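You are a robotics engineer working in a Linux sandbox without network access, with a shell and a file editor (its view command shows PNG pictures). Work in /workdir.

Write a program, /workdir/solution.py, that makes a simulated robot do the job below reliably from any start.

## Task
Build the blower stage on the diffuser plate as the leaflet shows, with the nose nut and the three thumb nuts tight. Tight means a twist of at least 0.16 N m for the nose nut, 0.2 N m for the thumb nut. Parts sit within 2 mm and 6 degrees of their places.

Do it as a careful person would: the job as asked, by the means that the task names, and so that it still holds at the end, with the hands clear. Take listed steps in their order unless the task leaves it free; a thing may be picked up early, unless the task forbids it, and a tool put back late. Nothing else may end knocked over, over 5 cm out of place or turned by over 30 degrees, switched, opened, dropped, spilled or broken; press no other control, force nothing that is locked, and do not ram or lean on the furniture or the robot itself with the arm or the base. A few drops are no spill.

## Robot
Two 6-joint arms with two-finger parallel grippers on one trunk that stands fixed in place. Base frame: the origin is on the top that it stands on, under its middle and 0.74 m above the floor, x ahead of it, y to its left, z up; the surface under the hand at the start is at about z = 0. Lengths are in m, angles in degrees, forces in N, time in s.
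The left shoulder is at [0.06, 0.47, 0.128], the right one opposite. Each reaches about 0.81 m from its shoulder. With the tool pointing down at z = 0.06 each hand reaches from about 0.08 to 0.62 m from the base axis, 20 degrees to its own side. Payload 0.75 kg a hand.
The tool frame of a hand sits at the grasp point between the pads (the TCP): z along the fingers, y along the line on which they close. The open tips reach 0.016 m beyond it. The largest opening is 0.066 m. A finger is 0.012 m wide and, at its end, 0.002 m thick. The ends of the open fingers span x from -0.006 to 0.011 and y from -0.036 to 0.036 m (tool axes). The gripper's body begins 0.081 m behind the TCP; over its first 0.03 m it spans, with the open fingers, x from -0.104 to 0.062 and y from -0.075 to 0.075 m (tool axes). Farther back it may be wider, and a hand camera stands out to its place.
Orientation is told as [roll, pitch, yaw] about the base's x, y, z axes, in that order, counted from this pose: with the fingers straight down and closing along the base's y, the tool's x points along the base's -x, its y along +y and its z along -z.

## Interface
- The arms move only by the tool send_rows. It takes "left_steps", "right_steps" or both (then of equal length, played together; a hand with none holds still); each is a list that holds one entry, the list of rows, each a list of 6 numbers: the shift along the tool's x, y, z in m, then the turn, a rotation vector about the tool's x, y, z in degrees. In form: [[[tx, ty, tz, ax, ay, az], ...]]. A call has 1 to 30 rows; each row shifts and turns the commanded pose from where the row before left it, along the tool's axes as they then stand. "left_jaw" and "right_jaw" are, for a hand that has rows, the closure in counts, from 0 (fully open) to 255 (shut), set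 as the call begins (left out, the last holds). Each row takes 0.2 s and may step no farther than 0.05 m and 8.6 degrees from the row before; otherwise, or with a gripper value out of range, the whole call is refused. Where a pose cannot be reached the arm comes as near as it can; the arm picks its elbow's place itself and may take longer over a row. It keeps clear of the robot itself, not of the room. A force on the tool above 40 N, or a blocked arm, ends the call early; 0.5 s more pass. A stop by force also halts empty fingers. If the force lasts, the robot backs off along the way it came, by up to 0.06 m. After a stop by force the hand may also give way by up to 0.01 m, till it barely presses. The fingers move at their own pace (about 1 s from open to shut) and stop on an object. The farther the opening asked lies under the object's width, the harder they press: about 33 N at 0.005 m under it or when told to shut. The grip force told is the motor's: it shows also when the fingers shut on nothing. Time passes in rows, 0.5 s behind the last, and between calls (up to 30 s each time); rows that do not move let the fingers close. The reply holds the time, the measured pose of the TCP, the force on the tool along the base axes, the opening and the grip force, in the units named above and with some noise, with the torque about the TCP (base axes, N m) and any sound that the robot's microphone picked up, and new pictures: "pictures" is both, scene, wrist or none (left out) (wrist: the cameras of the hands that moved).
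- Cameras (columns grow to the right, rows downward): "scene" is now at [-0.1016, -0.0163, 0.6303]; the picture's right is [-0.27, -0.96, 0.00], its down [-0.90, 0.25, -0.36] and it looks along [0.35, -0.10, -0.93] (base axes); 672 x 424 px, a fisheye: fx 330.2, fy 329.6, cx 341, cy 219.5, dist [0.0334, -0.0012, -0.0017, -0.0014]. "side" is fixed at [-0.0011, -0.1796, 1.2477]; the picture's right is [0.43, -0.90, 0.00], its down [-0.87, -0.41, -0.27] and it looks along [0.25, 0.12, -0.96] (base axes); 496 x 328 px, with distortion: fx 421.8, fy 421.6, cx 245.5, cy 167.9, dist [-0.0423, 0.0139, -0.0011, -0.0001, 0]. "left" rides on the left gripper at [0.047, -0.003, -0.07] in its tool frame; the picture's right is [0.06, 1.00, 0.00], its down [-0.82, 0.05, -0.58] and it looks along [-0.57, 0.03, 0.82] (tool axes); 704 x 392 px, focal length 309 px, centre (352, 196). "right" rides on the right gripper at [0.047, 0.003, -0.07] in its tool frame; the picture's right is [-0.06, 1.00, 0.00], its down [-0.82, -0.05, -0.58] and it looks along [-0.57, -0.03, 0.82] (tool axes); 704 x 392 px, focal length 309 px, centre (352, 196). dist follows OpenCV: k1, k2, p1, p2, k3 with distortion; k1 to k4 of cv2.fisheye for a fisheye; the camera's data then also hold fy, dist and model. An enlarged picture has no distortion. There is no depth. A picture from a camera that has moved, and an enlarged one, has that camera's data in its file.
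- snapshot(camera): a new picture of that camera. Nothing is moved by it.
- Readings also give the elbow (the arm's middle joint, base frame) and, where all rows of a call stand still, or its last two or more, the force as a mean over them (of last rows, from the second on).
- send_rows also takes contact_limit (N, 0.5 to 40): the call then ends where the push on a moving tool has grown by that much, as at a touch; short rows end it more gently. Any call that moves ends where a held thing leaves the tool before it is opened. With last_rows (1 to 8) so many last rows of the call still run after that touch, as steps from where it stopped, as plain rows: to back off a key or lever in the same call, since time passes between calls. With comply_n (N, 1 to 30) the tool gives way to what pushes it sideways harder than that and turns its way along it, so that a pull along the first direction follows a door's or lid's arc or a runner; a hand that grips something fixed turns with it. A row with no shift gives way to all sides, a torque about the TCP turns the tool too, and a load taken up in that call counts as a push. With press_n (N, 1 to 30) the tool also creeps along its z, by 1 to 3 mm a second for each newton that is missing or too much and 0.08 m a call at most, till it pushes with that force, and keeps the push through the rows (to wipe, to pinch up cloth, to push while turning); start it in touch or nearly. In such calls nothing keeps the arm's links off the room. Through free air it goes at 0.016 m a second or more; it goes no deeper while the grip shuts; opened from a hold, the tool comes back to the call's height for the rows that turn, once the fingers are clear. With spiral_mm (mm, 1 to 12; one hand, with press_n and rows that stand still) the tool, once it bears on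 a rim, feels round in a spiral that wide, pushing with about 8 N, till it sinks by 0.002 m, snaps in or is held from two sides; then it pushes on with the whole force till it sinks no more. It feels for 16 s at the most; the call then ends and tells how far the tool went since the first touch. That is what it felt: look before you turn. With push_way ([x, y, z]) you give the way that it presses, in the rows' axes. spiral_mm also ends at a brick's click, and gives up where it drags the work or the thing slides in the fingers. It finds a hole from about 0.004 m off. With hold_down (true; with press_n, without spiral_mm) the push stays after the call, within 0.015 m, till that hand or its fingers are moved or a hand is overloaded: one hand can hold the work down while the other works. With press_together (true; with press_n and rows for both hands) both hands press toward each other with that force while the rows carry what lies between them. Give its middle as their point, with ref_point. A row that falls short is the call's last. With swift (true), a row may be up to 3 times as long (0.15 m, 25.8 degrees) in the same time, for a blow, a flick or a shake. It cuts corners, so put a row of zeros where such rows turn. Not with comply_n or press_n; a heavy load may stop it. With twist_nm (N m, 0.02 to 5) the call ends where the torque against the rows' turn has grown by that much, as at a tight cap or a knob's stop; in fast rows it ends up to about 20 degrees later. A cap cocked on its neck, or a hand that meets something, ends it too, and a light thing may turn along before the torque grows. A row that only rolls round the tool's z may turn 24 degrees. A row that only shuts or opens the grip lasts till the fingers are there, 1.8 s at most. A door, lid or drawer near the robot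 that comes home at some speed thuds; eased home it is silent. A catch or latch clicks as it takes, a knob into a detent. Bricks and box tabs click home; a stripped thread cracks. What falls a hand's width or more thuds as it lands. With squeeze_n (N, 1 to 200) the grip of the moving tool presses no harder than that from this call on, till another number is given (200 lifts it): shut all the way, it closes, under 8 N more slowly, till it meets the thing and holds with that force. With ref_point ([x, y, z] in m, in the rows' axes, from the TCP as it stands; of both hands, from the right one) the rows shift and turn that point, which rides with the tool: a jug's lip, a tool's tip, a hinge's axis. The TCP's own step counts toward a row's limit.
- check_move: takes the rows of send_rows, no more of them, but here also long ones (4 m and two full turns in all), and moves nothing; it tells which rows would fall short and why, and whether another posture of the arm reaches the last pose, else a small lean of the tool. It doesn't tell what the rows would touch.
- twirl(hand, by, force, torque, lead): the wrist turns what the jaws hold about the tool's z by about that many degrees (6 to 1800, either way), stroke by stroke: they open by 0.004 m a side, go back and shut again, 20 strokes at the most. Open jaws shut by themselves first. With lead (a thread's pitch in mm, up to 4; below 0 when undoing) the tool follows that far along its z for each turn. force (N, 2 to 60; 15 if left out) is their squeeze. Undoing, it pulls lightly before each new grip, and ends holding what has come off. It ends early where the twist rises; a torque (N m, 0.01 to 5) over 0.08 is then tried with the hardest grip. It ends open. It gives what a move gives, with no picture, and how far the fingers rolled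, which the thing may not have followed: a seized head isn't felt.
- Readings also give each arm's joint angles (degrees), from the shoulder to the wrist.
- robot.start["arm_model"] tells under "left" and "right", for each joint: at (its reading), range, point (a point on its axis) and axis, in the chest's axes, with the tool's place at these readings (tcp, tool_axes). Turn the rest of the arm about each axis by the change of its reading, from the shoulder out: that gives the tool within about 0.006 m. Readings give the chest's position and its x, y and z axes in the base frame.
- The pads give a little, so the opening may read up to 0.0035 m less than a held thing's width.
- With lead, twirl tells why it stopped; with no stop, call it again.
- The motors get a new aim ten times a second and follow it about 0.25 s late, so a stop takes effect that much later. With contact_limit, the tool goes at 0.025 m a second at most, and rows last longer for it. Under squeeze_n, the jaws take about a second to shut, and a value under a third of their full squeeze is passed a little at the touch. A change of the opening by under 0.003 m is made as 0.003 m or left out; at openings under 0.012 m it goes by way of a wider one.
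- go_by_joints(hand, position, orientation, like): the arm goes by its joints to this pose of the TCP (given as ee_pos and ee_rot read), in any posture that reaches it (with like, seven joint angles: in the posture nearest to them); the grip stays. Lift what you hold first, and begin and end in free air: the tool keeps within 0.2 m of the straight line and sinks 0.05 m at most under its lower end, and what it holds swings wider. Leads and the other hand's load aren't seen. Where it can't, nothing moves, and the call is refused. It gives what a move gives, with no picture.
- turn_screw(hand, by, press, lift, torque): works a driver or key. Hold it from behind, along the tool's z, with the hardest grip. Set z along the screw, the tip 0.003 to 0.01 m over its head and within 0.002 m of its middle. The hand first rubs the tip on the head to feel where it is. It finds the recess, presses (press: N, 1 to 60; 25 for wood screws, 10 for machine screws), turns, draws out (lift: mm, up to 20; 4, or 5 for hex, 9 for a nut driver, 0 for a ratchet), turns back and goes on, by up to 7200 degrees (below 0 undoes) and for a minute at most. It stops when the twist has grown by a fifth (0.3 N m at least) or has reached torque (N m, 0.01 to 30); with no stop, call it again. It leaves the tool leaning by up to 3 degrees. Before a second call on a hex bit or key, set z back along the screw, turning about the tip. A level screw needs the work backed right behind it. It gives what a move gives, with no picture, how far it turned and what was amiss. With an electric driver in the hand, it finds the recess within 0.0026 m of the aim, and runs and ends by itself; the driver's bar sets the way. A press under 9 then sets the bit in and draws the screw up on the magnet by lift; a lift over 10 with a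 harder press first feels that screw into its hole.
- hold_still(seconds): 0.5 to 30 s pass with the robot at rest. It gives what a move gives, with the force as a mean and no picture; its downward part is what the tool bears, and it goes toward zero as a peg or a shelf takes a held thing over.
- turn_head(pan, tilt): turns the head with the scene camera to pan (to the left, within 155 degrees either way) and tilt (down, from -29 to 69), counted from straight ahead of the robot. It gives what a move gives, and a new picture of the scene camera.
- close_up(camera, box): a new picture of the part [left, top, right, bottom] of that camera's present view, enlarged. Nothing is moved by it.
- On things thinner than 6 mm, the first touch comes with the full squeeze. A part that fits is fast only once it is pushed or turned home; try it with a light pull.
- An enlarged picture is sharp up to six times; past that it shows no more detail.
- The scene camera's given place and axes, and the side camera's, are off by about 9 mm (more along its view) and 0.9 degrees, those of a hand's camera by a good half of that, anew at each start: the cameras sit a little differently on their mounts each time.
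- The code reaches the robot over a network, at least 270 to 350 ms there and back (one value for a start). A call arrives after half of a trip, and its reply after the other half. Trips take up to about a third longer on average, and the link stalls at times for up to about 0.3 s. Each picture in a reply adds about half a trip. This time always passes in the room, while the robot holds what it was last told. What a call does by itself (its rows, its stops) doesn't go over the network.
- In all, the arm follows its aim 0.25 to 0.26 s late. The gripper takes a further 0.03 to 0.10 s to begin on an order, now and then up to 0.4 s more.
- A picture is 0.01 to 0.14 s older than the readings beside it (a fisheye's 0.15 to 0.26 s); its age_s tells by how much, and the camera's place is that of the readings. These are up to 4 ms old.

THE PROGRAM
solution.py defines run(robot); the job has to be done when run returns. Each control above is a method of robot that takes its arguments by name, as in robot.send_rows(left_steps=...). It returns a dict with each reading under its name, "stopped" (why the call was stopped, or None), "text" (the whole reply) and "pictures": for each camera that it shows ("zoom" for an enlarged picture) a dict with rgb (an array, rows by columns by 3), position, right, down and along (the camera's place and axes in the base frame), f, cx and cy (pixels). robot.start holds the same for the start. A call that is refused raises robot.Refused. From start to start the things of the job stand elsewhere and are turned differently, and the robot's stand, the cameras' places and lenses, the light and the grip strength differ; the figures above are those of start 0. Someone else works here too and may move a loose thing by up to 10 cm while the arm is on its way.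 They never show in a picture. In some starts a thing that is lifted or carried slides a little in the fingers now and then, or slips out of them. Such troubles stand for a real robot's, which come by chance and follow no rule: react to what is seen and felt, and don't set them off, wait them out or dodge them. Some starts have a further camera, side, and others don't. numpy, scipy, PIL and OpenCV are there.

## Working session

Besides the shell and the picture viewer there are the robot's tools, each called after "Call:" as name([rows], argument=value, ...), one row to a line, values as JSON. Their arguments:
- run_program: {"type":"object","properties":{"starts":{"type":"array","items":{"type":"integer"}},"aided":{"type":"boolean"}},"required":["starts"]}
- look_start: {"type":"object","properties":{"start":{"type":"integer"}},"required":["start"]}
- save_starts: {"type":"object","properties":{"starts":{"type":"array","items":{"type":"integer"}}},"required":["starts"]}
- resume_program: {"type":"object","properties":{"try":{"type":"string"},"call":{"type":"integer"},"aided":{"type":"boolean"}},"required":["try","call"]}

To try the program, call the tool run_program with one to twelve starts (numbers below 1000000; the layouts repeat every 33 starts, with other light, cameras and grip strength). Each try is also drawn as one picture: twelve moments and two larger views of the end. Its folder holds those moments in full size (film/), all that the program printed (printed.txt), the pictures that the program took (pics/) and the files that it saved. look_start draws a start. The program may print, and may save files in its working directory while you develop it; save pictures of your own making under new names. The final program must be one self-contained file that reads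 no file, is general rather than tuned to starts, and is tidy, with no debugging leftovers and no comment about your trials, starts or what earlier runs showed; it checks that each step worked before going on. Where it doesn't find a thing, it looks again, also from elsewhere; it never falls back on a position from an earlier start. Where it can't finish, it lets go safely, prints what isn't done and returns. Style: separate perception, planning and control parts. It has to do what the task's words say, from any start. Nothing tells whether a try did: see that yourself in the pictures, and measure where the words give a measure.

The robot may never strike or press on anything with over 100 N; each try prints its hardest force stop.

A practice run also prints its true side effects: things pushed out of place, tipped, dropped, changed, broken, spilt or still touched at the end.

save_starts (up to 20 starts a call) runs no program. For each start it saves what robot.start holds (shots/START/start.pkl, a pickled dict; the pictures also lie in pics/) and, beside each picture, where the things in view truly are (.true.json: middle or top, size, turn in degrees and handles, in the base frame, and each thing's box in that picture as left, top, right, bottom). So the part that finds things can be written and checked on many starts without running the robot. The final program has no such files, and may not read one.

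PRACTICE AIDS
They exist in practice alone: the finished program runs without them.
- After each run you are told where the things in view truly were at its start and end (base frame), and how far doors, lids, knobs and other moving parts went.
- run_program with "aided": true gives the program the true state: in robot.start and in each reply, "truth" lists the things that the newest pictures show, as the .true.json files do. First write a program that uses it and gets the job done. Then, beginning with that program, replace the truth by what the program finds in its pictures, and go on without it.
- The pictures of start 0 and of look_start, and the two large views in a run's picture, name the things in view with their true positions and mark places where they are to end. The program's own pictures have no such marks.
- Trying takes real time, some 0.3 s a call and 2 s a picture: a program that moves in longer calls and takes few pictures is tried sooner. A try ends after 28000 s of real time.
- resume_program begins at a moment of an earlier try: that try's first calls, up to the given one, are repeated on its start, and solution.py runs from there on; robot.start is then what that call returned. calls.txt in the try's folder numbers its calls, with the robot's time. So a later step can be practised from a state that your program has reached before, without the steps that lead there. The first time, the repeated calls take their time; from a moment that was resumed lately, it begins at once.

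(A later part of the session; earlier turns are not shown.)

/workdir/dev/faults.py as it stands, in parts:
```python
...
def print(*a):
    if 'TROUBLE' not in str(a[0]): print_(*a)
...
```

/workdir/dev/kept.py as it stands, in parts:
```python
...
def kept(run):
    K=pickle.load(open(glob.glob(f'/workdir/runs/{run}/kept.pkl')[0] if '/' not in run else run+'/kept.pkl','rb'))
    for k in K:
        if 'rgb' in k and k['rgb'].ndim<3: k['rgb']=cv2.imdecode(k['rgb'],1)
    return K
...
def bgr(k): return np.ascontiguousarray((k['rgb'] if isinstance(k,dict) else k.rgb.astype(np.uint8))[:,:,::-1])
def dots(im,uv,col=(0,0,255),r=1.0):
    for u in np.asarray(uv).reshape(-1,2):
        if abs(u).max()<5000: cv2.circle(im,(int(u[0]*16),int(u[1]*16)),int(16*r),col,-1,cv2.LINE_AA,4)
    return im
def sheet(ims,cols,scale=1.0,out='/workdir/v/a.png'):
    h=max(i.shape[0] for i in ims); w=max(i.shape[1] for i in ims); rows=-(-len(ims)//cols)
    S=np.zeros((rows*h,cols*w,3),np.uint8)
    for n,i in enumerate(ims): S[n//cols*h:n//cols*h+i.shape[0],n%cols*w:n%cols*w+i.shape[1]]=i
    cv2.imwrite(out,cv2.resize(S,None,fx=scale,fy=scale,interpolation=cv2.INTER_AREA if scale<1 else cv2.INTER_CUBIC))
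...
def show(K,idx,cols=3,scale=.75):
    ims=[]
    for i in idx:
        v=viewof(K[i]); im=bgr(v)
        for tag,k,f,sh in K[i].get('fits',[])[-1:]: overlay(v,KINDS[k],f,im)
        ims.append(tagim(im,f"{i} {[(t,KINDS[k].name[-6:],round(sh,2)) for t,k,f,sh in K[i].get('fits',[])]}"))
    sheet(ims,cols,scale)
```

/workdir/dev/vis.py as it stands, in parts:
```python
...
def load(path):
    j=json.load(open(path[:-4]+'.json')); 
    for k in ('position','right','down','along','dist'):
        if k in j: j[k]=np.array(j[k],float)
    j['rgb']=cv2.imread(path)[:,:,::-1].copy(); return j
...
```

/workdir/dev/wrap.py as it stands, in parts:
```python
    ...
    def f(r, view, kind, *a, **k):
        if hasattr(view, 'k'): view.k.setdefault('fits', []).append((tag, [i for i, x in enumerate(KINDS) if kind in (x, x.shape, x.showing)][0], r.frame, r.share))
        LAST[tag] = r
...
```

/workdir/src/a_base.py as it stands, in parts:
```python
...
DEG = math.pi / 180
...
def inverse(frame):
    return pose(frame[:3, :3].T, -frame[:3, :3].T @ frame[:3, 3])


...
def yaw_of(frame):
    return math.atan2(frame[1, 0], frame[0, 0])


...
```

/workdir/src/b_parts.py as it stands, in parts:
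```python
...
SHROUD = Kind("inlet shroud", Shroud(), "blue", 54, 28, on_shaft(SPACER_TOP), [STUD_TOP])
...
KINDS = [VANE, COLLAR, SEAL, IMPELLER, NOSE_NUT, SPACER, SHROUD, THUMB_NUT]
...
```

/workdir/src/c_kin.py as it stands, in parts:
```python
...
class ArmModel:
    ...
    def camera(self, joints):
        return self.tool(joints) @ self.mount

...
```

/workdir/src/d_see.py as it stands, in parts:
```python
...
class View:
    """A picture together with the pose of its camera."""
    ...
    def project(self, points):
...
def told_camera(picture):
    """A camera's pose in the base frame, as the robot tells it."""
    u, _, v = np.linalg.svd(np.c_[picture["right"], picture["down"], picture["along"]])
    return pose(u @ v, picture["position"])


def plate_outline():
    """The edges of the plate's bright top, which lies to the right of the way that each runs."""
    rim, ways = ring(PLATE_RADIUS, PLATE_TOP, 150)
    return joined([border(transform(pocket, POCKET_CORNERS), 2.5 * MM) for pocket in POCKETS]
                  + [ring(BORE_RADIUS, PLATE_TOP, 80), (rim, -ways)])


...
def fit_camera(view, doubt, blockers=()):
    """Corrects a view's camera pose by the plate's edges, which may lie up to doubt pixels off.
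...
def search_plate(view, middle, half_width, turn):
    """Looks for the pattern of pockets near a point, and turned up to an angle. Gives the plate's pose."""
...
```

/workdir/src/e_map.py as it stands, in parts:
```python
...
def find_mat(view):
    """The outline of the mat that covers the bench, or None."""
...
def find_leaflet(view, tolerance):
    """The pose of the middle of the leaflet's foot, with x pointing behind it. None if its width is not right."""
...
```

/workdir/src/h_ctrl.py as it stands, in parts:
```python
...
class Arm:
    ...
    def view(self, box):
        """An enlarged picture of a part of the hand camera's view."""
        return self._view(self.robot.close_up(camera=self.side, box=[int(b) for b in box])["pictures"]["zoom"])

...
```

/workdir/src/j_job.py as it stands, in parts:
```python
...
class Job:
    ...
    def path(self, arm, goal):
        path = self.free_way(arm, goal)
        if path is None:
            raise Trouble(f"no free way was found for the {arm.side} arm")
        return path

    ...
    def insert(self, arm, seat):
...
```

```bash
cd /workdir && cat src/j_job.py
```

```text
# ======================================================================================
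# Control: the job.
# ======================================================================================

def is_tight(kind, twists):
    """Whether a nut has borne clearly more than its twist: by much at one reading, or by less at several."""
    return sum(max(0, twist - kind.thread[1] - 0.03) for twist in twists) > 0.11


class Eyes:
    """Takes the pictures, and keeps the map and the arms' models up to date with them."""

    def __init__(self, robot, arms):
        self.robot, self.arms, self.bench = robot, arms, None

    def find_bench(self):
        """Finds the plate, the mat and the leaflet with the head's camera."""
        for attempt, (pan, tilt) in enumerate([(0, 62), (12, 68), (-12, 55), (0, 48), (25, 60), (-25, 66)] * 2):
            picture = self.robot.turn_head(pan=pan, tilt=tilt)["pictures"]["scene"]
            view = View(picture, told_camera(picture))
            plate = search_plate(view, [0.3, 0], 0.25, 18 * DEG)
            middle = np.clip(view.project(raised(plate, PLATE_TOP)[:3, 3]), 80, view.size - 81).astype(int)
            box = np.r_[middle - 80, middle + 80].tolist()
            picture = self.robot.close_up(camera="scene", box=box)["pictures"]["zoom"]
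            close = View(picture, inverse(plate) @ told_camera(picture))
            if fit_camera(close, 16) is None:
                continue
            base = close.camera @ inverse(told_camera(picture))
            view.camera = base @ view.camera
            mat, leaflet = find_mat(view), find_leaflet(view, 0.04 if attempt < 6 else 0.15)
            if mat is not None and leaflet is not None:
                level = inverse(pose(rot_z(-yaw_of(base)), inverse(base)[:3, 3] * [1, 1, 0]))
                self.bench = Bench(level, mat, leaflet)
                return self.bench
        raise Trouble("the plate, the mat or the leaflet was not found")

    def hand_in(self, arm, view, load=None):
        """What the hand and its load cover."""
        tool = arm.model.tool(view.joints)
        return fingers(tool, arm.opening) + (Part(load[0], tool @ load[1]).bodies() if load else [])

    def sight_plate(self, arm, view, load=None):
        """Improves the arm's model by a picture that shows the plate. Tells whether it did."""
        known = len(arm.model.sightings)
        blockers = self.hand_in(arm, view, load) + [body for part in self.bench.seated for body in part.bodies()]
        if known < 3:
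            view.camera = inverse(search_plate(view, [0, 0], 0.05, 10 * DEG)) @ view.camera
        covariance = fit_camera(view, 16 if known < 4 else 11, blockers)
        if covariance is not None:
            arm.model.learn(view.joints, view.camera, covariance)
        view.camera = arm.model.camera(view.joints)
        return covariance is not None

    def close_up(self, arm, corners, margin):
        """An enlarged picture of the part of the hand camera's view that holds these pixels."""
        size = np.array(HAND_CAMERA["rgb"].shape[1::-1])
        low, high = corners.min(0) - margin, corners.max(0) + margin
        half = np.clip(((high - low) / size).max(), 0.2, 1) * size / 2
        middle = np.clip((low + high) / 2, half, size - half)
        return arm.view(np.r_[middle - half, middle + half])

    def close_up_of(self, arm, kind, frame):
        view = View(HAND_CAMERA, arm.model.camera(arm.joints))
        return self.close_up(arm, view.project(transform(frame, kind.shape.hull)), 22)

    def scan(self, arm, view):
        """Enters what a picture shows in the map. Gives a mask of the pixels that are accounted for."""
        hand = self.hand_in(arm, view)
        doubts, clear = self.bench.update(view, hand)
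        for patch in sorted(doubts, key=lambda patch: -patch.detail)[:10]:
            if not self.bench.explains(view, patch):
                self.bench.update(self.close_up(arm, patch.box.reshape(2, 2), 16), hand)
        return clear | self.bench.mask_of_parts(view)

    def confirm(self, arm, view, part):
        """Checks that a part still lies where the map has it, and sharpens its pose."""
        self.scan(arm, view)
        if part not in self.bench.loose:
            raise Trouble(f"the {part.kind.name} is no longer where it was", part.middle)
        shape, round_part = part.kind.shape, holds(part.kind, part.frame)[1] > 3
        hidden = view.covered(self.hand_in(arm, view), 3)
        fit = max((refit_resting(view, shape, part.frame, hidden, span, 0 if round_part else 8 * DEG)
                   for span in (5 * MM, 13 * MM)), key=lambda fit: fit.share)
        if holds(part.kind, part.frame)[1] == 1:
            other = refit_resting(view, shape, swivelled(shape, part.frame, math.pi), hidden, 9 * MM, 8 * DEG)
            if other.share > max(0.4, fit.share + 0.1):
                part.frame = other.frame
                raise Trouble(f"the {part.kind.name} points the other way")
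        if fit.share < 0.3:
            self.bench.loose.remove(part)
            raise Trouble(f"the {part.kind.name} was not made out from close by", part.middle)
        part.frame = pose(part.frame[:3, :3], fit.frame[:3, 3]) if round_part else fit.frame

    def measure_held(self, arm, kind, held):
        """Where the part sits in the hand."""
        view = self.close_up_of(arm, kind, arm.tool @ held)
        tool = arm.model.tool(view.joints)
        fit = fit_held(view, kind, tool, arm.opening, tool @ held)
        if fit.share < 0.25:
            raise Trouble(f"the {kind.name} was not made out in the fingers")
        return inverse(tool) @ fit.frame

    def look_at_seat(self, arm, view, part):
        """How clearly a part shows in its place, as a share of its edges."""
        fit = refit_resting(view, part.kind.showing, part.frame, view.covered(self.hand_in(arm, view), 3), 2 * MM)
        return fit.share * (np.linalg.norm(fit.frame[:3, 3] - part.frame[:3, 3]) < 2 * MM)


class Job:
    """Builds the stage, one move after another."""

    OFFSETS = np.array([(0, 0, 0), (0, 0, 0), (-1, 0, 0), (0.5, 1, 0), (0.5, -1, 0), (0, 0, 0)]) * MM

    def __init__(self, robot):
        self.arms = {side: Arm(robot, side) for side in ("left", "right")}
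        self.eyes = Eyes(robot, self.arms)
        self.bench = self.busy = self.load = self.hint = self.slack = None
        self.shunned, self.searches, self.turns = [], 0, 0

    @property
    def models(self):
        return {side: arm.model for side, arm in self.arms.items()}

    def free_way(self, arm, goal):
        cloud = self.load and transform(self.load[1], np.vstack(self.load[0].shape.tiers))
        return find_path(Relief(self.bench), arm.model, arm.joints, goal, round(arm.opening, 3), cloud)

    def path(self, arm, goal):
        path = self.free_way(arm, goal)
        if path is None:
            raise Trouble(f"no free way was found for the {arm.side} arm")
        return path

    def travel(self, arm, goal, **options):
        arm.follow(self.path(arm, goal), 0.03 if self.load else 0.04, **options)

    def look_from(self, arm, goal):
        self.travel(arm, goal, pictures="wrist")
        return arm.last_view()

    def views(self, side, postures):
        """Takes a picture, with the fingers wide open, from each of these postures that there is a free way to."""
        for joints in postures:
            arm = self.call(side)
            arm.open_wide()
            if self.free_way(arm, joints) is not None:
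                yield self.look_from(arm, joints)

    def call(self, side):
        """Parks the arm that is out, unless it is the one that is called for."""
        if self.busy not in (None, side):
            self.travel(self.arms[self.busy], self.arms[self.busy].parking, rest=0)
        self.busy = side
        return self.arms.get(side)

    # ---- Finding out where things are

    def get_bearings(self):
        for arm in self.arms.values():
            if not any(arm.anchor(arm.parking) for _ in range(3)):
                raise Trouble(f"the {arm.side} arm could not be drawn back")
        self.bench = self.eyes.find_bench()
        for side, arm in self.arms.items():
            arm.model = ArmModel(side, self.bench.base @ arm.shoulder)
            postures = postures_round(Relief(self.bench), arm.model, UP * PLATE_TOP, 12)
            postures[1:7] = sorted(postures[1:7], key=lambda joints: joints[5])
            for view in self.views(side, postures):
                if self.eyes.sight_plate(arm, view) and len(arm.model.sightings) >= 7:
                    break
            if len(arm.model.sightings) < 4:
                raise Trouble(f"the {side} hand's camera did not make out the plate")
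        left, right = (model.base[:3, 3] * [1, 1, 0] for model in self.models.values())
        middle = pose(rot_z(math.atan2(right[0] - left[0], left[1] - right[1])), (left + right) / 2)
        self.bench.base = middle @ pose(None, -self.arms["left"].shoulder[:3, 3] * [1, 0, 0])

    def search(self, kinds, looks):
        """Looks over the mat till there is a part for each free seat of these kinds."""
        survey = None
        for _ in range(looks):
            if not any(self.bench.lacks(kind) for kind in kinds):
                return
            if survey is None:
                survey = Survey(self.bench, self.models, self.hint, 7 * self.searches)
                self.searches += 1
            side, joints = survey.next_look(self.busy)
            for view in self.views(side, [joints]):
                survey.note(view, self.arms[side].tool, self.eyes.scan(self.arms[side], view))

    def find_stray(self, kind):
        """Looks from many sides at the place where a part went astray. Gives the lump that it makes, or None."""
        relief, looks = Relief(self.bench), []
        place = self.hint * [1, 1, 0] + UP * min(relief.height(self.hint, Relief.WIDE), PLATE_TOP)
        for side in sorted(self.arms, key=lambda side: side != self.busy):
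            for view in self.views(side, postures_round(relief, self.models[side], place, 5)):
                looks.append((view, self.eyes.hand_in(self.arms[side], view)))
        return locate_stray(self.bench, relief, kind, place, looks)

    # ---- Moving parts

    def pick(self, arm, move):
        part, kind = move.part, move.part.kind

        def stance():
            fit = fit_hand(Relief(self.bench, part), grasp(kind, part.frame, move.spin, move.lean), move.width,
                           () if move.seats else nudges_for(kind, move.width))
            if fit is None:
                raise Trouble(f"there is no room for the fingers at the {kind.name}")
            return raised(fit[0], -DIP * kind.rough), fit[1]

        planned = grasp(kind, part.frame, move.spin, move.lean)
        tool, opening = stance()
        depth = max(body[:, 2].max() for body in part.bodies()) - transform(tool, TIPS)[2]
        approach = withdrawn(arm.model, arm.reach(tool), depth + 25 * MM)
        arm.jaws(opening)
        if self.bench.room_from_robot(tool, opening) < 40 * MM:
            if not arm.can_follow(self.path(arm, approach) + [arm.reach(raised(tool, -2 * MM))]):
                self.shunned.append((arm.side, planned, np.inf))
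                return
        self.shunned.append((arm.side, planned, 3.0))
        view = self.look_from(arm, approach)
        if not kind.rough:
            self.eyes.confirm(arm, view, part)
        tool, narrower = stance()
        arm.affirm()
        if narrower < opening:
            arm.jaws(narrower)
        for _ in range(3):
            arm.slide(raised(tool, 4 * MM), rest=0)
            arm.line_up(np.eye(4), tool, 1 * MM)
            miss = arm.sink(np.eye(4), tool[2, 3], 1.2 * MM, 4) - tool[2, 3]
            if miss > 3 * MM + DIP * kind.rough:
                raise Trouble(f"a finger landed on something at the {kind.name}")
            if miss > -2.5 * MM:
                break
        arm.jaws(0)
        if not (2.5 * MM if kind.rough else move.width - 5 * MM) < arm.opening < move.width + 2.5 * MM:
            raise Trouble(f"the fingers missed the {kind.name}", part.middle)
        if kind.rough and arm.holds_fast():
            raise Trouble(f"the fingers took hold of something fixed beside the {kind.name}", part.middle)
        held = inverse(arm.tool) @ part.frame
        held[1, 3] -= transform(held, UP * kind.tips)[1] - 0.3 * MM
        self.bench.loose.remove(part)
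        self.load = kind, held
        self.shunned.pop()
        arm.follow([above(arm.model, arm.joints, 25 * MM)], 0.015, rest=0)

    def let_go(self, arm, width, **options):
        """Opens the fingers a little, with the arm at rest, and draws them back."""
        self.load = None
        fit = fit_hand(Relief(self.bench), arm.tool, width)
        arm.jaws(fit[1] if fit else width + 8 * MM)
        arm.follow([withdrawn(arm.model, arm.joints, 45 * MM)], 0.015, **options)

    def set_down(self, arm, goal, tool):
        """Sets the part in the hand down on the mat, with the hand in the attitude of a given pose."""
        kind, held = self.load
        middle = UP * kind.shape.height / 2
        tool = shifted(tool, transform(goal, middle) - transform(tool @ held, middle))
        tool = raised(tool, -transform(tool @ held, kind.shape.hull)[:, 2].min())
        self.travel(arm, backed(arm.model, arm.reach(tool), 15 * MM), rest=0)
        arm.affirm()
        arm.sink(np.eye(4), tool[2, 3] - 2 * MM, 1 * MM, 3)
        part = Part(kind, kind.at_rest(arm.tool @ held))
        self.let_go(arm, arm.opening + 2 * MM, rest=0)
        if kind.rough:
            self.hint = part.middle
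        else:
            self.bench.enter(part)

    def unload(self, arm):
        """Sets the part in the hand down wherever that is easiest."""
        goal, tool = Planner(self.bench, self.models, self.shunned).unloading(arm.side, *self.load)
        self.shunned.append((arm.side, tool, 20.0))
        self.set_down(arm, goal, tool)
        self.shunned.pop()

    def retrieve(self, lump):
        """Brings a lump onto the mat."""
        self.hint = lump.middle
        self.bench.loose.append(lump)
        try:
            if move := Planner(self.bench, self.models, self.shunned).retrieval(lump):
                self.pick(self.call(move.side), move)
        finally:
            self.bench.loose = [part for part in self.bench.loose if part is not lump]
        if self.load:
            self.unload(self.arms[self.busy])

    def hover(self, arm, seat):
        """The posture that holds the part in line with its seat, above the first rim that it has to pass."""
        kind, held = self.load
        return backed(arm.model, arm.reach(raised(seat, kind.entries[0] - seat[2, 3]) @ inverse(held)), 19 * MM)

    def back_off(self, arm):
        kind, held = self.load
        arm.follow([backed(arm.model, arm.joints, kind.entries[0] + 17 * MM - (arm.tool @ held)[2, 3])], rest=1)

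    def pass_rim(self, arm, seat, top, offset):
        """Feeds the part in the hand past a rim at some height, feeling round if it lands on it. Tells if it is in."""
        kind, held = self.load
        depth = min(top - seat[2, 3] - kind.travel, 5.5 * MM)
        aim = shifted(seat, offset + UP * (top - seat[2, 3] - MM))
        arm.affirm()
        arm.sink(held, top + 6 * MM, 1.5 * MM, 3)
        arm.line_up(held, shifted(aim, -OUTWARD_CREEP * heading(bearing(arm.model, aim[:3, 3]))), 0.45 * MM)
        landed = arm.sink(held, top - 5.5 * MM, 1.5 * MM, 3) > top - 0.7 * depth
        if landed:
            arm.spiral(held, aim)
            arm.sink(held, top - 6.5 * MM, 1.5 * MM, 4)
        if kind is not VANE and (landed or depth < 5 * MM):
            self.load = kind, self.eyes.measure_held(arm, kind, held)
        frame = arm.tool @ self.load[1]
        highest = frame[2, 3] + 0.6 * kind.shape.radius * math.sin(tilt_of(inverse(seat) @ frame))
        return highest < top - 0.55 * depth and np.linalg.norm(frame[:2, 3] - seat[:2, 3]) < 2.8 * MM

    def enter(self, arm, seat):
        """Brings the part in the hand onto whatever it has to slide over or into."""
        kind, relief = self.load[0], Relief(self.bench)
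        for offset in self.OFFSETS:
            self.load = kind, self.eyes.measure_held(arm, *self.load)
            if not relief.admits(raised(seat @ inverse(self.load[1]), 4 * MM), round(arm.opening, 3), Relief.TIGHT):
                raise Trouble(f"the {kind.name} has shifted too far in the fingers")
            if abs(self.hover(arm, seat) - arm.joints).max() > 2 * DEG:
                arm.follow([self.hover(arm, seat)], rest=0)
            if all(self.pass_rim(arm, seat, top, offset) for top in kind.entries):
                return
            self.back_off(arm)
        raise Trouble(f"the {kind.name} did not go in")

    def lower(self, arm, seat):
        """Lowers a part that has entered onto its seat, by short stages. Where it binds, the hand eases off."""
        kind, held = self.load
        for _ in range(14):
            left = (arm.tool @ held)[2, 3] - seat[2, 3]
            if left < 9 * MM:
                break
            goal = raised(seat, max(left - 13 * MM, 4 * MM))
            arm.slide(goal @ inverse(held), 4.5 * MM, rest=0)
            if (arm.tool @ held)[2, 3] > goal[2, 3] + 8 * MM:
                arm.slide(raised(seat, left + 3 * MM) @ inverse(held), 4.5 * MM, rest=0)
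                arm.line_up(held, raised(seat, (arm.tool @ held)[2, 3] - seat[2, 3]), 0.45 * MM)
                arm.sink(held, goal[2, 3], 1.5 * MM, 5)
        if arm.sink(held, seat[2, 3] - 3 * MM, 1 * MM, 4) > seat[2, 3] + 3 * MM:
            raise Trouble(f"the {kind.name} stuck on its way down")

    def insert(self, arm, seat):
        (kind, held), part = self.load, Part(self.load[0], seat)
        if kind.thread:
            attitude = stance_at(arm.model, kind, seat[:3, 3])[:3, :3]
            seat = pose(attitude @ rot_z(yaw_of(held)) @ np.diag([1, -1, -1]), seat[:3, 3])
        self.eyes.sight_plate(arm, self.look_from(arm, self.hover(arm, seat)), self.load)
        if kind.thread:
            self.start_thread(arm, seat, part)
            self.screw(arm)
        else:
            self.enter(arm, seat)
            self.lower(arm, seat)
            self.bench.seated.append(part)
            self.leave(arm, part)

    def leave(self, arm, part):
        """Lets go of a part and checks that it stays in its seat. One that doesn't is looked for there first."""
        self.let_go(arm, part.kind.width, pictures="wrist")
        enough = 0.48 if part.kind in (VANE, SEAL) else 0.25
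        if self.eyes.look_at_seat(arm, arm.last_view(), part) < enough and not self.inspect(arm, part, enough):
            self.bench.seated.remove(part)
            self.bench.tumbled.add(part.kind)
            if not part.kind.thread:
                self.bench.enter(Part(part.kind, raised(part.frame, 2 * MM)))
            raise Trouble(f"the {part.kind.name} is not in its seat", part.middle)

    def inspect(self, arm, part, enough):
        """Looks at a part's place from other sides. Tells whether the part shows well enough from one of them."""
        relief = Relief(self.bench)
        for turn, lean in ((0, 0), (70, 0), (-70, 0), (0, -25), (130, 0)):
            joints = looking_at(arm.model, part.middle, 0.19, turn * DEG, lean * DEG, -0.2)
            if joints is not None and in_free_air(relief, arm.model, joints, 0.025) and self.free_way(arm, joints):
                self.travel(arm, joints)
                if self.eyes.look_at_seat(arm, self.eyes.close_up_of(arm, part.kind, part.frame), part) >= enough:
                    return True
        return False

    # ---- Nuts

    def start_thread(self, arm, seat, nut):
        """Presses the nut in the hand onto its thread and gives it the first stroke, till it has caught."""
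        kind, start = nut.kind, seat[2, 3] + nut.kind.travel
        for _ in range(4):
            self.enter(arm, seat)
            if arm.sink(self.load[1], start - 4 * MM, 0, 5) < start + 5 * MM:
                load, self.load = self.load, None
                self.slack, self.turns = nut, THREAD_TURNS - STROKE / math.pi
                self.bench.seated.append(nut)
                arm.roll(0, STROKE)
                if arm.holds_fast():
                    return
                self.bench.seated.remove(nut)
                self.load, self.slack = load, None
                arm.roll(0, -STROKE)
            self.back_off(arm)
        raise Trouble(f"the {kind.name} did not catch its thread")

    def on_thread(self):
        """The nut that is not tight yet, where it stands now."""
        return Part(self.slack.kind, raised(self.slack.frame, self.turns * self.slack.kind.thread[0]))

    def regrip(self, arm, kind, place):
        """Opens the fingers, winds the hand back, and brings it round a nut with its axis on the nut's."""
        stance, held = stance_at(arm.model, kind, place), coaxial(kind)

        def astray():
            sunk = (arm.tool @ held)[2, 3] < place[2] - 2.5 * MM
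            return sunk or arm.tool[:3, 2] @ stance[:3, 2] < math.cos(2.5 * DEG)

        arm.roll(kind.width + 9 * MM, -STROKE)
        for _ in range(3):
            if astray():
                over = backed(arm.model, arm.reach(stance), 8 * MM)
                arm.follow([above(arm.model, arm.joints, 10 * MM), over], rest=0)
                arm.affirm()
            arm.sink(held, place[2], 1.2 * MM, 3)
            frame = arm.tool @ held
            arm.line_up(held, pose(frame[:3, :3], [*place[:2], frame[2, 3]]), 0.6 * MM)
            if not astray() and (arm.tool @ held)[2, 3] < place[2] + 3 * MM:
                return

    def feel_round(self, arm, kind, place, twists):
        """Turns a nut by short steps and notes the twist after each, till it is tight or the fingers creep off it."""
        while arm.joints[5] < STROKE - 16 * DEG and not is_tight(kind, twists):
            bearing_on = sum(twist > 0.09 for twist in twists[-6:]) > 0
            arm.roll(0, arm.joints[5] + (6 if bearing_on else 16) * DEG)
            twists.append(arm.twist)
            if not -0.5 * MM < transform(inverse(arm.tool), place)[0] < 6 * MM:
                return

    def screw(self, arm):
        """Runs the nut that has caught down its thread by whole strokes, and feels its way through the last turn."""
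        nut, kind, twists = self.slack, self.slack.kind, []
        for _ in range(12):
            place = self.on_thread().frame[:3, 3]
            self.regrip(arm, kind, place)
            if self.turns > STROKE / math.pi + 0.5:
                self.turns -= STROKE / math.pi
                arm.roll(0, STROKE)
            else:
                self.feel_round(arm, kind, place, twists)
                self.turns = max(0, self.turns - (arm.joints[5] + STROKE) / (2 * math.pi))
            if abs(arm.opening - kind.width) > 4 * MM:
                raise Trouble(f"the fingers came off the {kind.name}")
            if is_tight(kind, twists):
                self.slack = None
                return self.leave(arm, nut)
        raise Trouble(f"the {kind.name} did not get tight")

    def screw_on(self, arm):
        """Goes back to the nut that is not tight yet, if it is still on its thread."""
        nut = self.on_thread()
        if not self.inspect(arm, nut, 0.25):
            self.bench.seated.remove(self.slack)
            self.bench.tumbled.add(nut.kind)
            self.slack = None
            raise Trouble(f"the {nut.kind.name} has come off its thread", nut.middle)
        stance = arm.reach(stance_at(arm.model, nut.kind, nut.frame[:3, 3]))
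        arm.jaws(nut.kind.width + 12 * MM)
        self.travel(arm, backed(arm.model, stance, 8 * MM), rest=0)
        arm.affirm()
        self.screw(arm)

    # ---- The course of the work

    def carry_out(self, move):
        arm = self.call(move.side)
        self.pick(arm, move)
        if self.load is None:
            return
        self.shunned.append((arm.side, move.put, 4.0))
        if move.seats:
            self.insert(arm, move.goal)
        else:
            if not move.part.upright:
                self.load = self.load[0], self.eyes.measure_held(arm, *self.load)
            self.set_down(arm, move.goal, move.put)
        self.shunned.pop()

    def recover(self, trouble):
        """Gets the hand clear after a trouble, with nothing in it. What can't be lifted is let go the next time."""
        arm = self.arms[self.busy]
        self.hint = self.hint if trouble.place is None else trouble.place
        if self.load:
            arm.jaws(0)
        if self.load and arm.opening < 2.5 * MM:
            self.bench.tumbled.add(self.load[0])
            self.load, self.hint = None, arm.tool[:3, 3]
        if self.load:
            load, self.load = self.load, None
            arm.follow([above(arm.model, arm.joints, 25 * MM)], 0.015, rest=0)
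            self.load = load
            self.unload(arm)
        elif Relief(self.bench).gap(transform(arm.tool, finger_cloud(round(arm.opening, 3))), Relief.WIDE) < 20 * MM:
            self.let_go(arm, max(arm.opening, self.slack.kind.width if self.slack else 0) + 2 * MM, rest=0)

    def track_down(self, kind):
        """Looks for a part near the place where it went astray: on the mat, and then on whatever else is there."""
        for _ in range(4):
            self.search([kind], 8)
            if not self.bench.lacks(kind) or not (lump := self.find_stray(kind)):
                break
            self.retrieve(lump)
        self.hint = None

    def next_move(self, kind):
        """Plans a move, after a look round if a part has gone astray.

        Failing that, the parts are searched for afresh, and one that no usual hold fits is fetched as a lump.
        """
        if self.hint is not None:
            self.track_down(kind)
        for looks in (0, 40, 40):
            self.search(KINDS, looks)
            if move := Planner(self.bench, self.models, self.shunned).plan(kind):
                return move
            self.bench.tumbled.add(kind)
            self.bench.drop_surplus()
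            for part in self.bench.loose_ones(kind):
                self.bench.loose.remove(part)
                if looks:
                    self.retrieve(lump_of(kind, part.frame))
        return None

    def fit_all(self, kind):
        """Fills the seats of a kind, and gets over the troubles on the way."""
        trouble, patience = None, 8 + 2 * len(kind.seats)
        for _ in range(10 + 12 * len(kind.seats)):
            try:
                if trouble:
                    self.recover(trouble)
                    trouble = None
                if not self.searches:
                    self.search(KINDS, 40)
                if self.slack:
                    self.screw_on(self.arms[self.busy])
                if not self.bench.free_seats(kind):
                    return
                if not (move := self.next_move(kind)):
                    break
                self.carry_out(move)
            except Trouble as error:
                trouble, patience = error, patience - 1
                if patience < 0:
                    raise
        raise Trouble(f"no {kind.name} was found that can be brought to its seat")

    def build(self):
        self.get_bearings()
        for kind in KINDS:
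            self.fit_all(kind)

    def clear_away(self):
        """Sets down whatever is held, and parks the arm that is out."""
        trouble = Trouble("the work is over")
        for _ in range(4):
            try:
                if self.busy:
                    self.recover(trouble)
                self.call(None)
                return
            except Exception as error:
                trouble = Trouble(str(error))
        print(f"The {self.busy} arm was not parked: {trouble}.")

    def left_to_do(self):
        counts = [(len(self.bench.free_seats(kind) if self.bench else kind.seats), kind.name) for kind in KINDS]
        return ([f"fit {count} x {name}" for count, name in counts if count]
                + ([f"tighten the last {self.slack.kind.name}"] if self.slack else []))


def run(robot):
    job = Job(robot)
    try:
        job.build()
    except Exception as error:
        print(f"The work was stopped: {error}.")
    job.clear_away()
    missing = job.left_to_do()
    print(f"Still to be done: {', '.join(missing)}." if missing else "The stage is built and its nuts are tight.")
```

```bash
cd /workdir && cat > /tmp/t122.py <<'E'
import sys; sys.path.insert(0,'/workdir/dev')
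exec(open('/workdir/dev/kept.py').read())
K=kept('043_start122')
idx=[i for i,k in enumerate(K) if any(KINDS[f[1]] is SHROUD for f in k.get('fits',[]))]
print(idx)
for i in idx: print(i,[(t,round(math.degrees(yaw_of(f))%120,1),f[:2,3].round(3),round(sh,2)) for t,k,f,sh in K[i]['fits'] if KINDS[k] is SHROUD])
show(K,idx[:6],2,1.0)
E
python3 /tmp/t122.py; grep -n "id blue" runs/043_start122/lines.txt
```

```text
[14, 109, 111, 112, 113]
14 [('rest', 106.2, array([ 0.113, -0.413]), np.float64(0.52))]
109 [('rest', 113.7, array([ 0.114, -0.412]), np.float64(0.6)), ('rest', 113.7, array([ 0.114, -0.412]), np.float64(0.6))]
111 [('held', 0.3, array([ 0.002, -0.002]), np.float64(0.6))]
112 [('rest', 0.2, array([-0.001, -0.002]), np.float64(0.55))]
113 [('rest', 119.5, array([-0.001, -0.002]), np.float64(0.66))]
1:    87 #22   id blue 1.1 [  81. -402.] ('inlet shroud', 0) v 14
```

View /workdir/v/a.png

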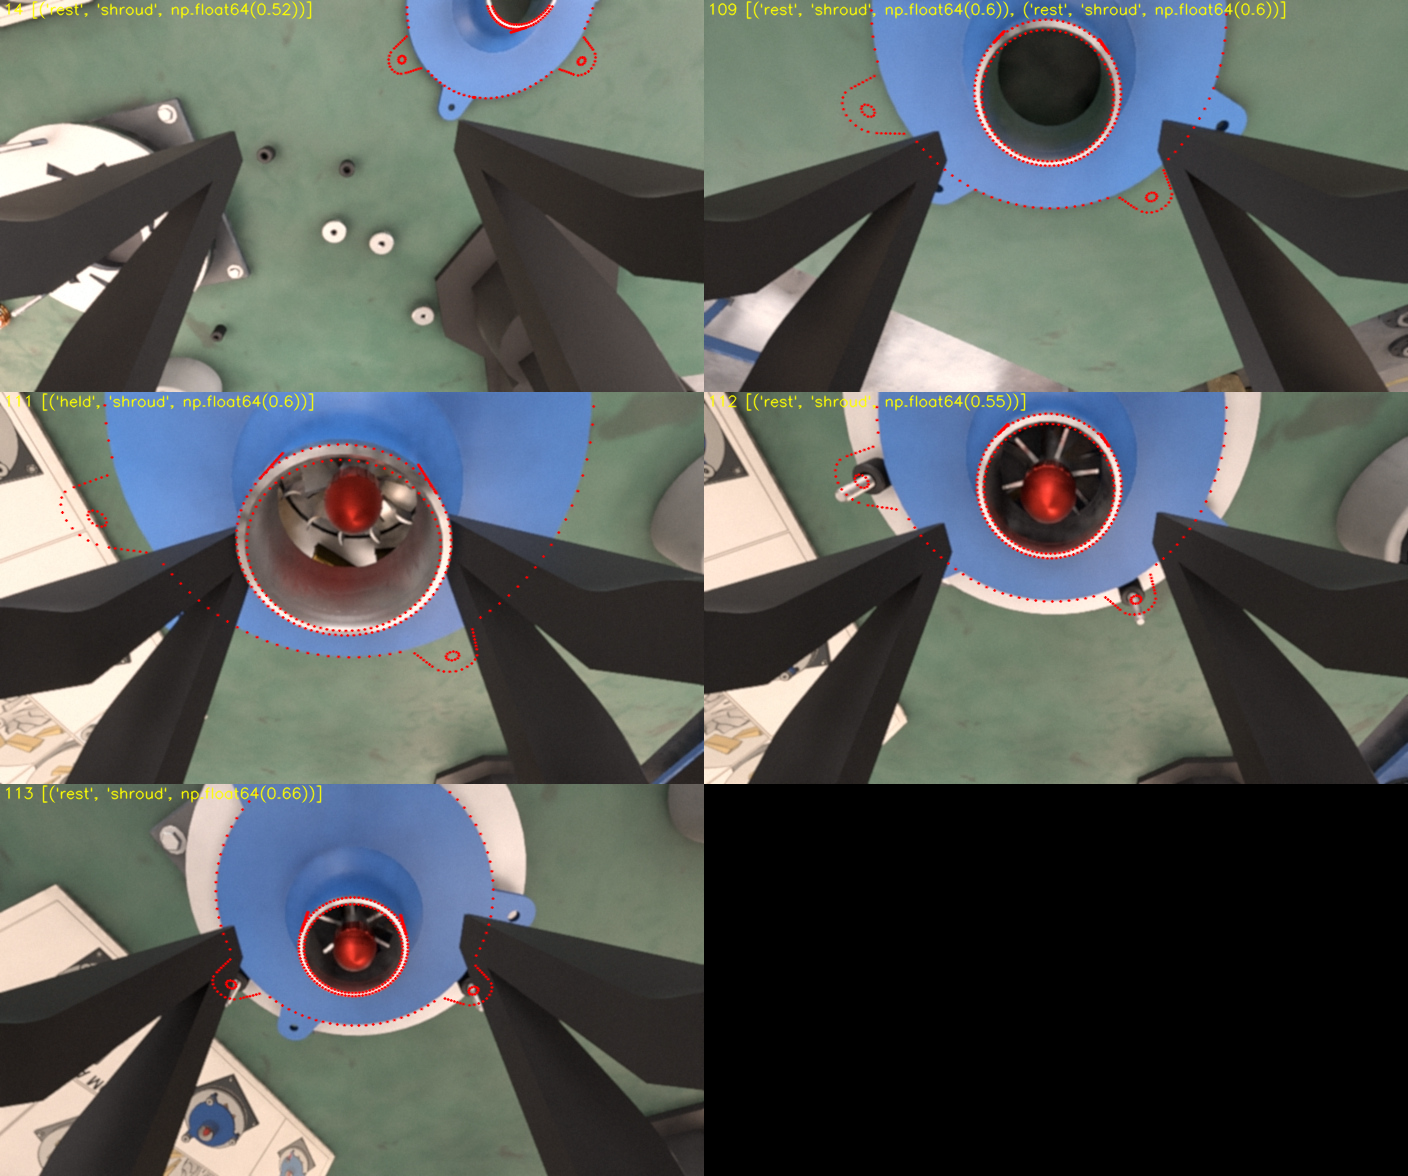

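```bash
cd /workdir && cat > /tmp/t125.py <<'E'
import sys,json; sys.path.insert(0,'/workdir/dev')
exec(open('/workdir/dev/kept.py').read())
d='/workdir/runs/043_start125/pics/'
def pic(n):
    p=json.load(open(d+n+'.json')); p['rgb']=cv2.imread(d+n+'.png')[:,:,::-1]; return p
ims=[]
for i in range(3,15,2):
    picture=pic(f'{i:03d}_scene'); view=View(picture,told_camera(picture))
    plate=search_plate(view,[0.3,0],0.25,18*DEG)
    z=pic(f'{i+1:03d}_zoom'); close=View(z,inverse(plate)@told_camera(z))
    r=fit_camera(close,16)
    print(i,plate[:2,3],math.degrees(yaw_of(plate)),r is not None)
    a=bgr(view); b=bgr(close); dots(b,close.project(plate_outline()[0]))
    if r is not None:
        base=close.camera@inverse(told_camera(z)); view.camera=base@view.camera
        print('  mat',find_mat(view) is not None,'leaflet',find_leaflet(view,.04) is not None,find_leaflet(view,.15) is not None, find_leaflet(view,1))
    ims+=[a,b]
sheet(ims[:4],2,1)
E
python3 /tmp/t125.py; grep -n "nose" -A12 runs/043_start115/lines.txt | cut -c1-200 | head -120
```

```text
3 [0.305 0.003] 1.9999999999999964 True
  mat False leaflet True True [[ 0.996 -0.087  0.     0.232]
 [ 0.087  0.996  0.    -0.062]
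 [ 0.     0.     1.     0.   ]
 [ 0.     0.     0.     1.   ]]
5 [0.305 0.004] 1.9999999999999964 True
  mat False leaflet True True [[ 0.996 -0.087  0.     0.233]
 [ 0.087  0.996  0.    -0.061]
 [ 0.     0.     1.     0.   ]
 [ 0.     0.     0.     1.   ]]
7 [ 0.306 -0.001] 1.9999999999999964 True
  mat False leaflet True True [[ 0.996 -0.087  0.     0.237]
 [ 0.087  0.996  0.    -0.065]
 [ 0.     0.     1.     0.   ]
 [ 0.     0.     0.     1.   ]]
9 [0.308 0.   ] 1.9999999999999964 True
  mat False leaflet True True [[ 0.996 -0.087  0.     0.235]
 [ 0.087  0.996  0.    -0.061]
 [ 0.     0.     1.     0.   ]
 [ 0.     0.     0.     1.   ]]
11 [0.308 0.002] 1.9999999999999964 True
  mat False leaflet True True [[ 0.995 -0.096  0.     0.233]
 [ 0.096  0.995  0.    -0.063]
 [ 0.     0.     1.     0.   ]
 [ 0.     0.     0.     1.   ]]
13 [0.303 0.002] 1.9999999999999964 True
  mat False leaflet True True [[ 0.996 -0.087  0.     0.233]
 [ 0.087  0.996  0.    -0.065]
 [ 0.     0.     1.     0.   ]
 [ 0.     0.     0.     1.   ]]
13:    93 #34   id red 3.9 [-217.  317.] ('nose nut', 90) v 27
14-   103 #36   id grey 5.3 [ -81. -166.] ('thumb nut', 0) v 29
15-   103 #37   id grey 4.7 [  40. -261.] ('spacer sleeve', 0) v 30
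16-   103 #38   id blue 2.1 [ 173. -406.] ('inlet shroud', 0) v 31
17-   111 #41   id brass 5.4 [-42. 197.] ('diffuser vane', 0) v 33
18-   111 #42   id brass 5.1 [-128.  497.] ('diffuser vane', 0) v 34
19-   111 #43   id orange 5.1 [ 41. 172.] ('labyrinth seal', 0) v 35
20-   111 #44   id brass 3.5 [ 91. 417.] ('diffuser vane', 0) v 36
21-   111 #44   id grey 3.5 [111. 326.] ('impeller', 0) v 36
22-   111 #45   id brass 4.1 [104. 473.] ('diffuser vane', 0) v 37
23-   111 #45 searched 40 [9, 1, 1, 1, 1, 3, 1, 3]
24-   111 #45 MOVE 1 diffuser vane right lean 0 spin 90 w 38 from [-112.  154.] to [  8. -60.  44.] cost 0.0
25-   127 #48   confirm [0.7, 0.69, 0.34] [ 0.5 -0.1  0.  -0.  -0.  -0. ] v 38
--
136:   704 #353 MOVE 15 nose nut left lean 22 spin 0 w 22 from [-213.  324.] to [-205.  186.    0.] cost 9.7
137-   713 #355   confirm [0.71, 0.72, 0.33] [0.1 0.4 1.  1.5 0.  0. ] v 89
138:   721 #361 TROUBLE the fingers missed the nose nut
139-   724 #363 searched 8 [0, 0, 0, 0, 1, 3, 1, 3]
140:   724 #363 MOVE 17 nose nut left lean 33 spin 0 w 22 from [-213.  323.] to [-205.  186.    0.] cost 9.7
141-   731 #365   id red 2.3 [-241.  232.] None v 90
142:   731 #365 TROUBLE the nose nut is no longer where it was
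143:   737 #368   id red 4.0 [-241.  232.] ('nose nut', 0) v 92
144-   737 #369 searched 8 [0, 0, 0, 0, 1, 3, 1, 3]
145:   737 #369 MOVE 19 nose nut left lean 0 spin 330 w 22 from [-242.  230.] to [-205.  186.    0.] cost 4.0
146-   748 #371   confirm [0.44, 0.46] [ 0.  -0.7  0.   0.   0.   0. ] v 94
147:   756 #378 TROUBLE the fingers missed the nose nut
148-   760 #380 searched 8 [0, 0, 0, 0, 1, 3, 1, 3]
149:   760 #380 MOVE 21 nose nut left lean 0 spin 0 w 22 from [-242.  230.] to [-205.  186.    0.] cost 4.0
150-   766 #383   confirm [0.34, 0.39] [ 2.5  1.6 -0.1  0.   0.   0. ] v 95
151:   775 #390 TROUBLE the fingers missed the nose nut
152-   778 #392 searched 8 [0, 0, 0, 0, 1, 3, 1, 3]
153:   778 #392 MOVE 23 nose nut left lean 0 spin 300 w 22 from [-239.  231.] to [-205.  186.    0.] cost 4.0
154-   785 #395   confirm [0.46, 0.64] [1.7 0.5 0.1 0.  0.  0. ] v 96
155:   794 #402 TROUBLE the fingers missed the nose nut
156-   797 #404 searched 8 [0, 0, 0, 0, 1, 3, 1, 3]
157:   797 #404 MOVE 25 nose nut left lean 0 spin 180 w 22 from [-238.  232.] to [-205.  186.    0.] cost 4.0
158-   805 #407   confirm [0.57, 0.54] [-3.   3.6 -0.   0.   0.   0. ] v 97
159:   813 #413 TROUBLE the fingers missed the nose nut
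160-   816 #415 searched 8 [0, 0, 0, 0, 1, 3, 1, 3]
161:   816 #415 MOVE 27 nose nut left lean 0 spin 30 w 22 from [-241.  235.] to [-205.  186.    0.] cost 4.0
162-   827 #418   confirm [0.46, 0.36] [2.9 0.1 0.  0.  0.  0. ] v 98
163-   836 #425   picked 24.1 3.5 elbow 119
164-   844 #428   sink [ 57.3 266.4 -70.5] -> [ 59.8 268.3 -83.5 155.8  89.6   0.4] aim -85.3
165:   847 #430 MOVE 28 nose nut right lean 0 spin 240 w 22 from [-203.  188.] to [ 0.  0. 92.] cost 0.0
166-   862 #435   confirm [0.4, 0.39] [-0.4  1.2  0.   0.   0.   0. ] v 99
167-   869 #440   picked 20.6 3.7 elbow 48
168-   874 #441   sight False False False
169-   874 #442   held 0.54 [ 0.  -0.1 -0.2  1.2 -1.1 -0. ] v 101
170-   879 #445   sink [ 0.1 -0.6  4.6] -> [-0.3 -0.9 -0.7  1.1 -1.2 -0.1] aim -5.5
171-   886 #446   spiral [-0.7 -0.5 -0.9  1.1 -1.2  0. ]
172-   887 #447   sink [-0.7 -0.5 -0.9] -> [-0.8 -0.4 -0.9  1.2 -1.1 -0.1] aim -6.5
173-   887 #448   held 0.52 [-2.1 -3.8  1.4  0.2 -0.2  0. ] v 102
174-   887 #448   NOT IN [-2.9 -4.2  0.3  1.4 -1.2 -0.1]
175-   889 #450   held 0.58 [-0.   0.4  0.4  0.6 -0.4 -0.2] v 103
176-   896 #455   sink [ 0.4 -0.7  6.6] -> [ 0.5 -0.9  1.1 -0.5 -0.2 -0.1] aim -5.5
177-   903 #456   spiral [ 1.2  2.   0.8 -0.1 -0.1 -0.2]
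--
221:  1037 #544 TROUBLE the nose nut did not catch its thread
222-  1049 #550   sink [-176.9  129.2  -72.5] -> [-176.9  127.2  -83.4 -141.3   86.8   25. ] aim -85.8
223:  1052 #552 MOVE 29 nose nut right lean 0 spin 0 w 22 from [-102.  202.] to [ 0.  0. 92.] cost 1.7
224-  1060 #554   confirm [0.32, 0.26] [-2.3  4.   0.   0.   0.   0. ] v 117
225:  1067 #560 TROUBLE the fingers missed the nose nut
226-  1071 #562 searched 8 [0, 0, 0, 0, 1, 3, 1, 3]
227:  1071 #562 MOVE 31 nose nut right lean 0 spin 330 w 22 from [-98. 200.] to [ 0.  0. 92.] cost 1.5
228-  1075 #564   confirm [0.39, 0.4] [ 1.5 -0.8 -0.   0.   0.   0. ] v 118
229-  1084 #570   picked 23.6 1.2 elbow 30
230-  1088 #571   sight False False False
231-  1088 #572   held 0.42 [ 2.3 -1.4  0.2  0.8  1.7 -0. ] v 120
232-  1096 #578   sink [ 0.2 -0.4  5.1] -> [ 0.  -0.3 -1.9 -0.4 -0.5 -0.1] aim -5.5
233-  1103 #579   spiral [-1.1  2.6 -3.2  0.1 -0.7 -0.1]
234-  1104 #580   sink [-1.1  2.6 -3.2] -> [-1.6  3.  -3.5  0.1 -0.6 -0.1] aim -6.5
235-  1104 #581   held 0.4 [-0.5  0.2 -2.2 -4.  -7.5 -0. ] v 121
236-  1104 #581   NOT IN [-2.   3.2 -5.7 -3.9 -8.  -0.2]
237-  1106 #583   held 0.42 [-0.3  0.3  0.9 -1.2 -2.1  0. ] v 122
238-  1116 #590   sink [0.  0.2 7. ] -> [ 0.7 -0.1 -3.4  0.2 -0.2  0.2] aim -5.5
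239-  1116 #591   held 0.52 [ 2.2 -1.5  1.8 -4.  -7.7  0. ] v 123
--
263:  1181 #633 TROUBLE the nose nut did not go in
264-  1199 #639   sink [ 98.3 150.2 -75.7] -> [100.4 148.7 -86.3 143.2 -89.5  24.2] aim -90.7
265:  1203 #641 MOVE 32 nose nut right lean 0 spin 0 w 22 from [  85. -156.] to [ 0.  0. 92.] cost 0.0
266-  1208 #643   confirm [0.34, 0.32] [ 4.6 -1.9 -0.   0.   0.   0. ] v 132
267:  1214 #648 TROUBLE the fingers missed the nose nut
268-  1218 #650 searched 8 [0, 0, 0, 0, 1, 3, 1, 3]
269:  1218 #650 MOVE 34 nose nut right lean 0 spin 30 w 22 from [  90. -155.] to [ 0.  0. 92.] cost 0.0
270-  1223 #652   confirm [0.31, 0.28] [-1.6 -3.9  0.   0.   0.   0. ] v 133
271-  1232 #659   picked 20.6 2.6 elbow 104
272-  1243 #661   sight False False False
273-  1243 #662   held 0.43 [-0.4 -0.3  0.7  0.1  0.6 -0. ] v 135
274-  1249 #666   sink [ 0.1 -0.3  5.5] -> [ 0.1 -0.1  0.7  0.6  0.1  0.1] aim -5.5
275-  1256 #667   spiral [-0.3 -1.1  0.2  0.8  0.1  0.2]
276-  1257 #668   sink [-0.3 -1.1  0.2] -> [-0.4 -1.1  0.2  0.8  0.1  0.2] aim -6.5
277-  1257 #669   held 0.47 [ 1.3  0.9 -3.4  1.7 -3.3  0.1] v 136
278-  1259 #670   sink [ 0.9 -0.2 -3.2] -> [ 0.9 -0.4 -3.1  2.5 -3.2  0.2] aim -7.1
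279-r 1263 #671 z105.3 y1.1 tilt0.4 el84 op20.2 32.6N 154:0.04:-2.4
280-  1266 #674   fast False [120.0, 120.0, 125.4, 125.7]
281-r 1270 #675 z111.2 y2.5 tilt0.4 el83 op20.2 33.0N -154:-0.03:-1.5
--
307:  1342 #720 GIVEN UP the nose nut has shifted too far in the fingers
308-  1361 #726   sink [-76.9 161.1 -78.6] -> [-76.2 161.7 -86.6 177.1  -6.6  27.1] aim -92.9
```

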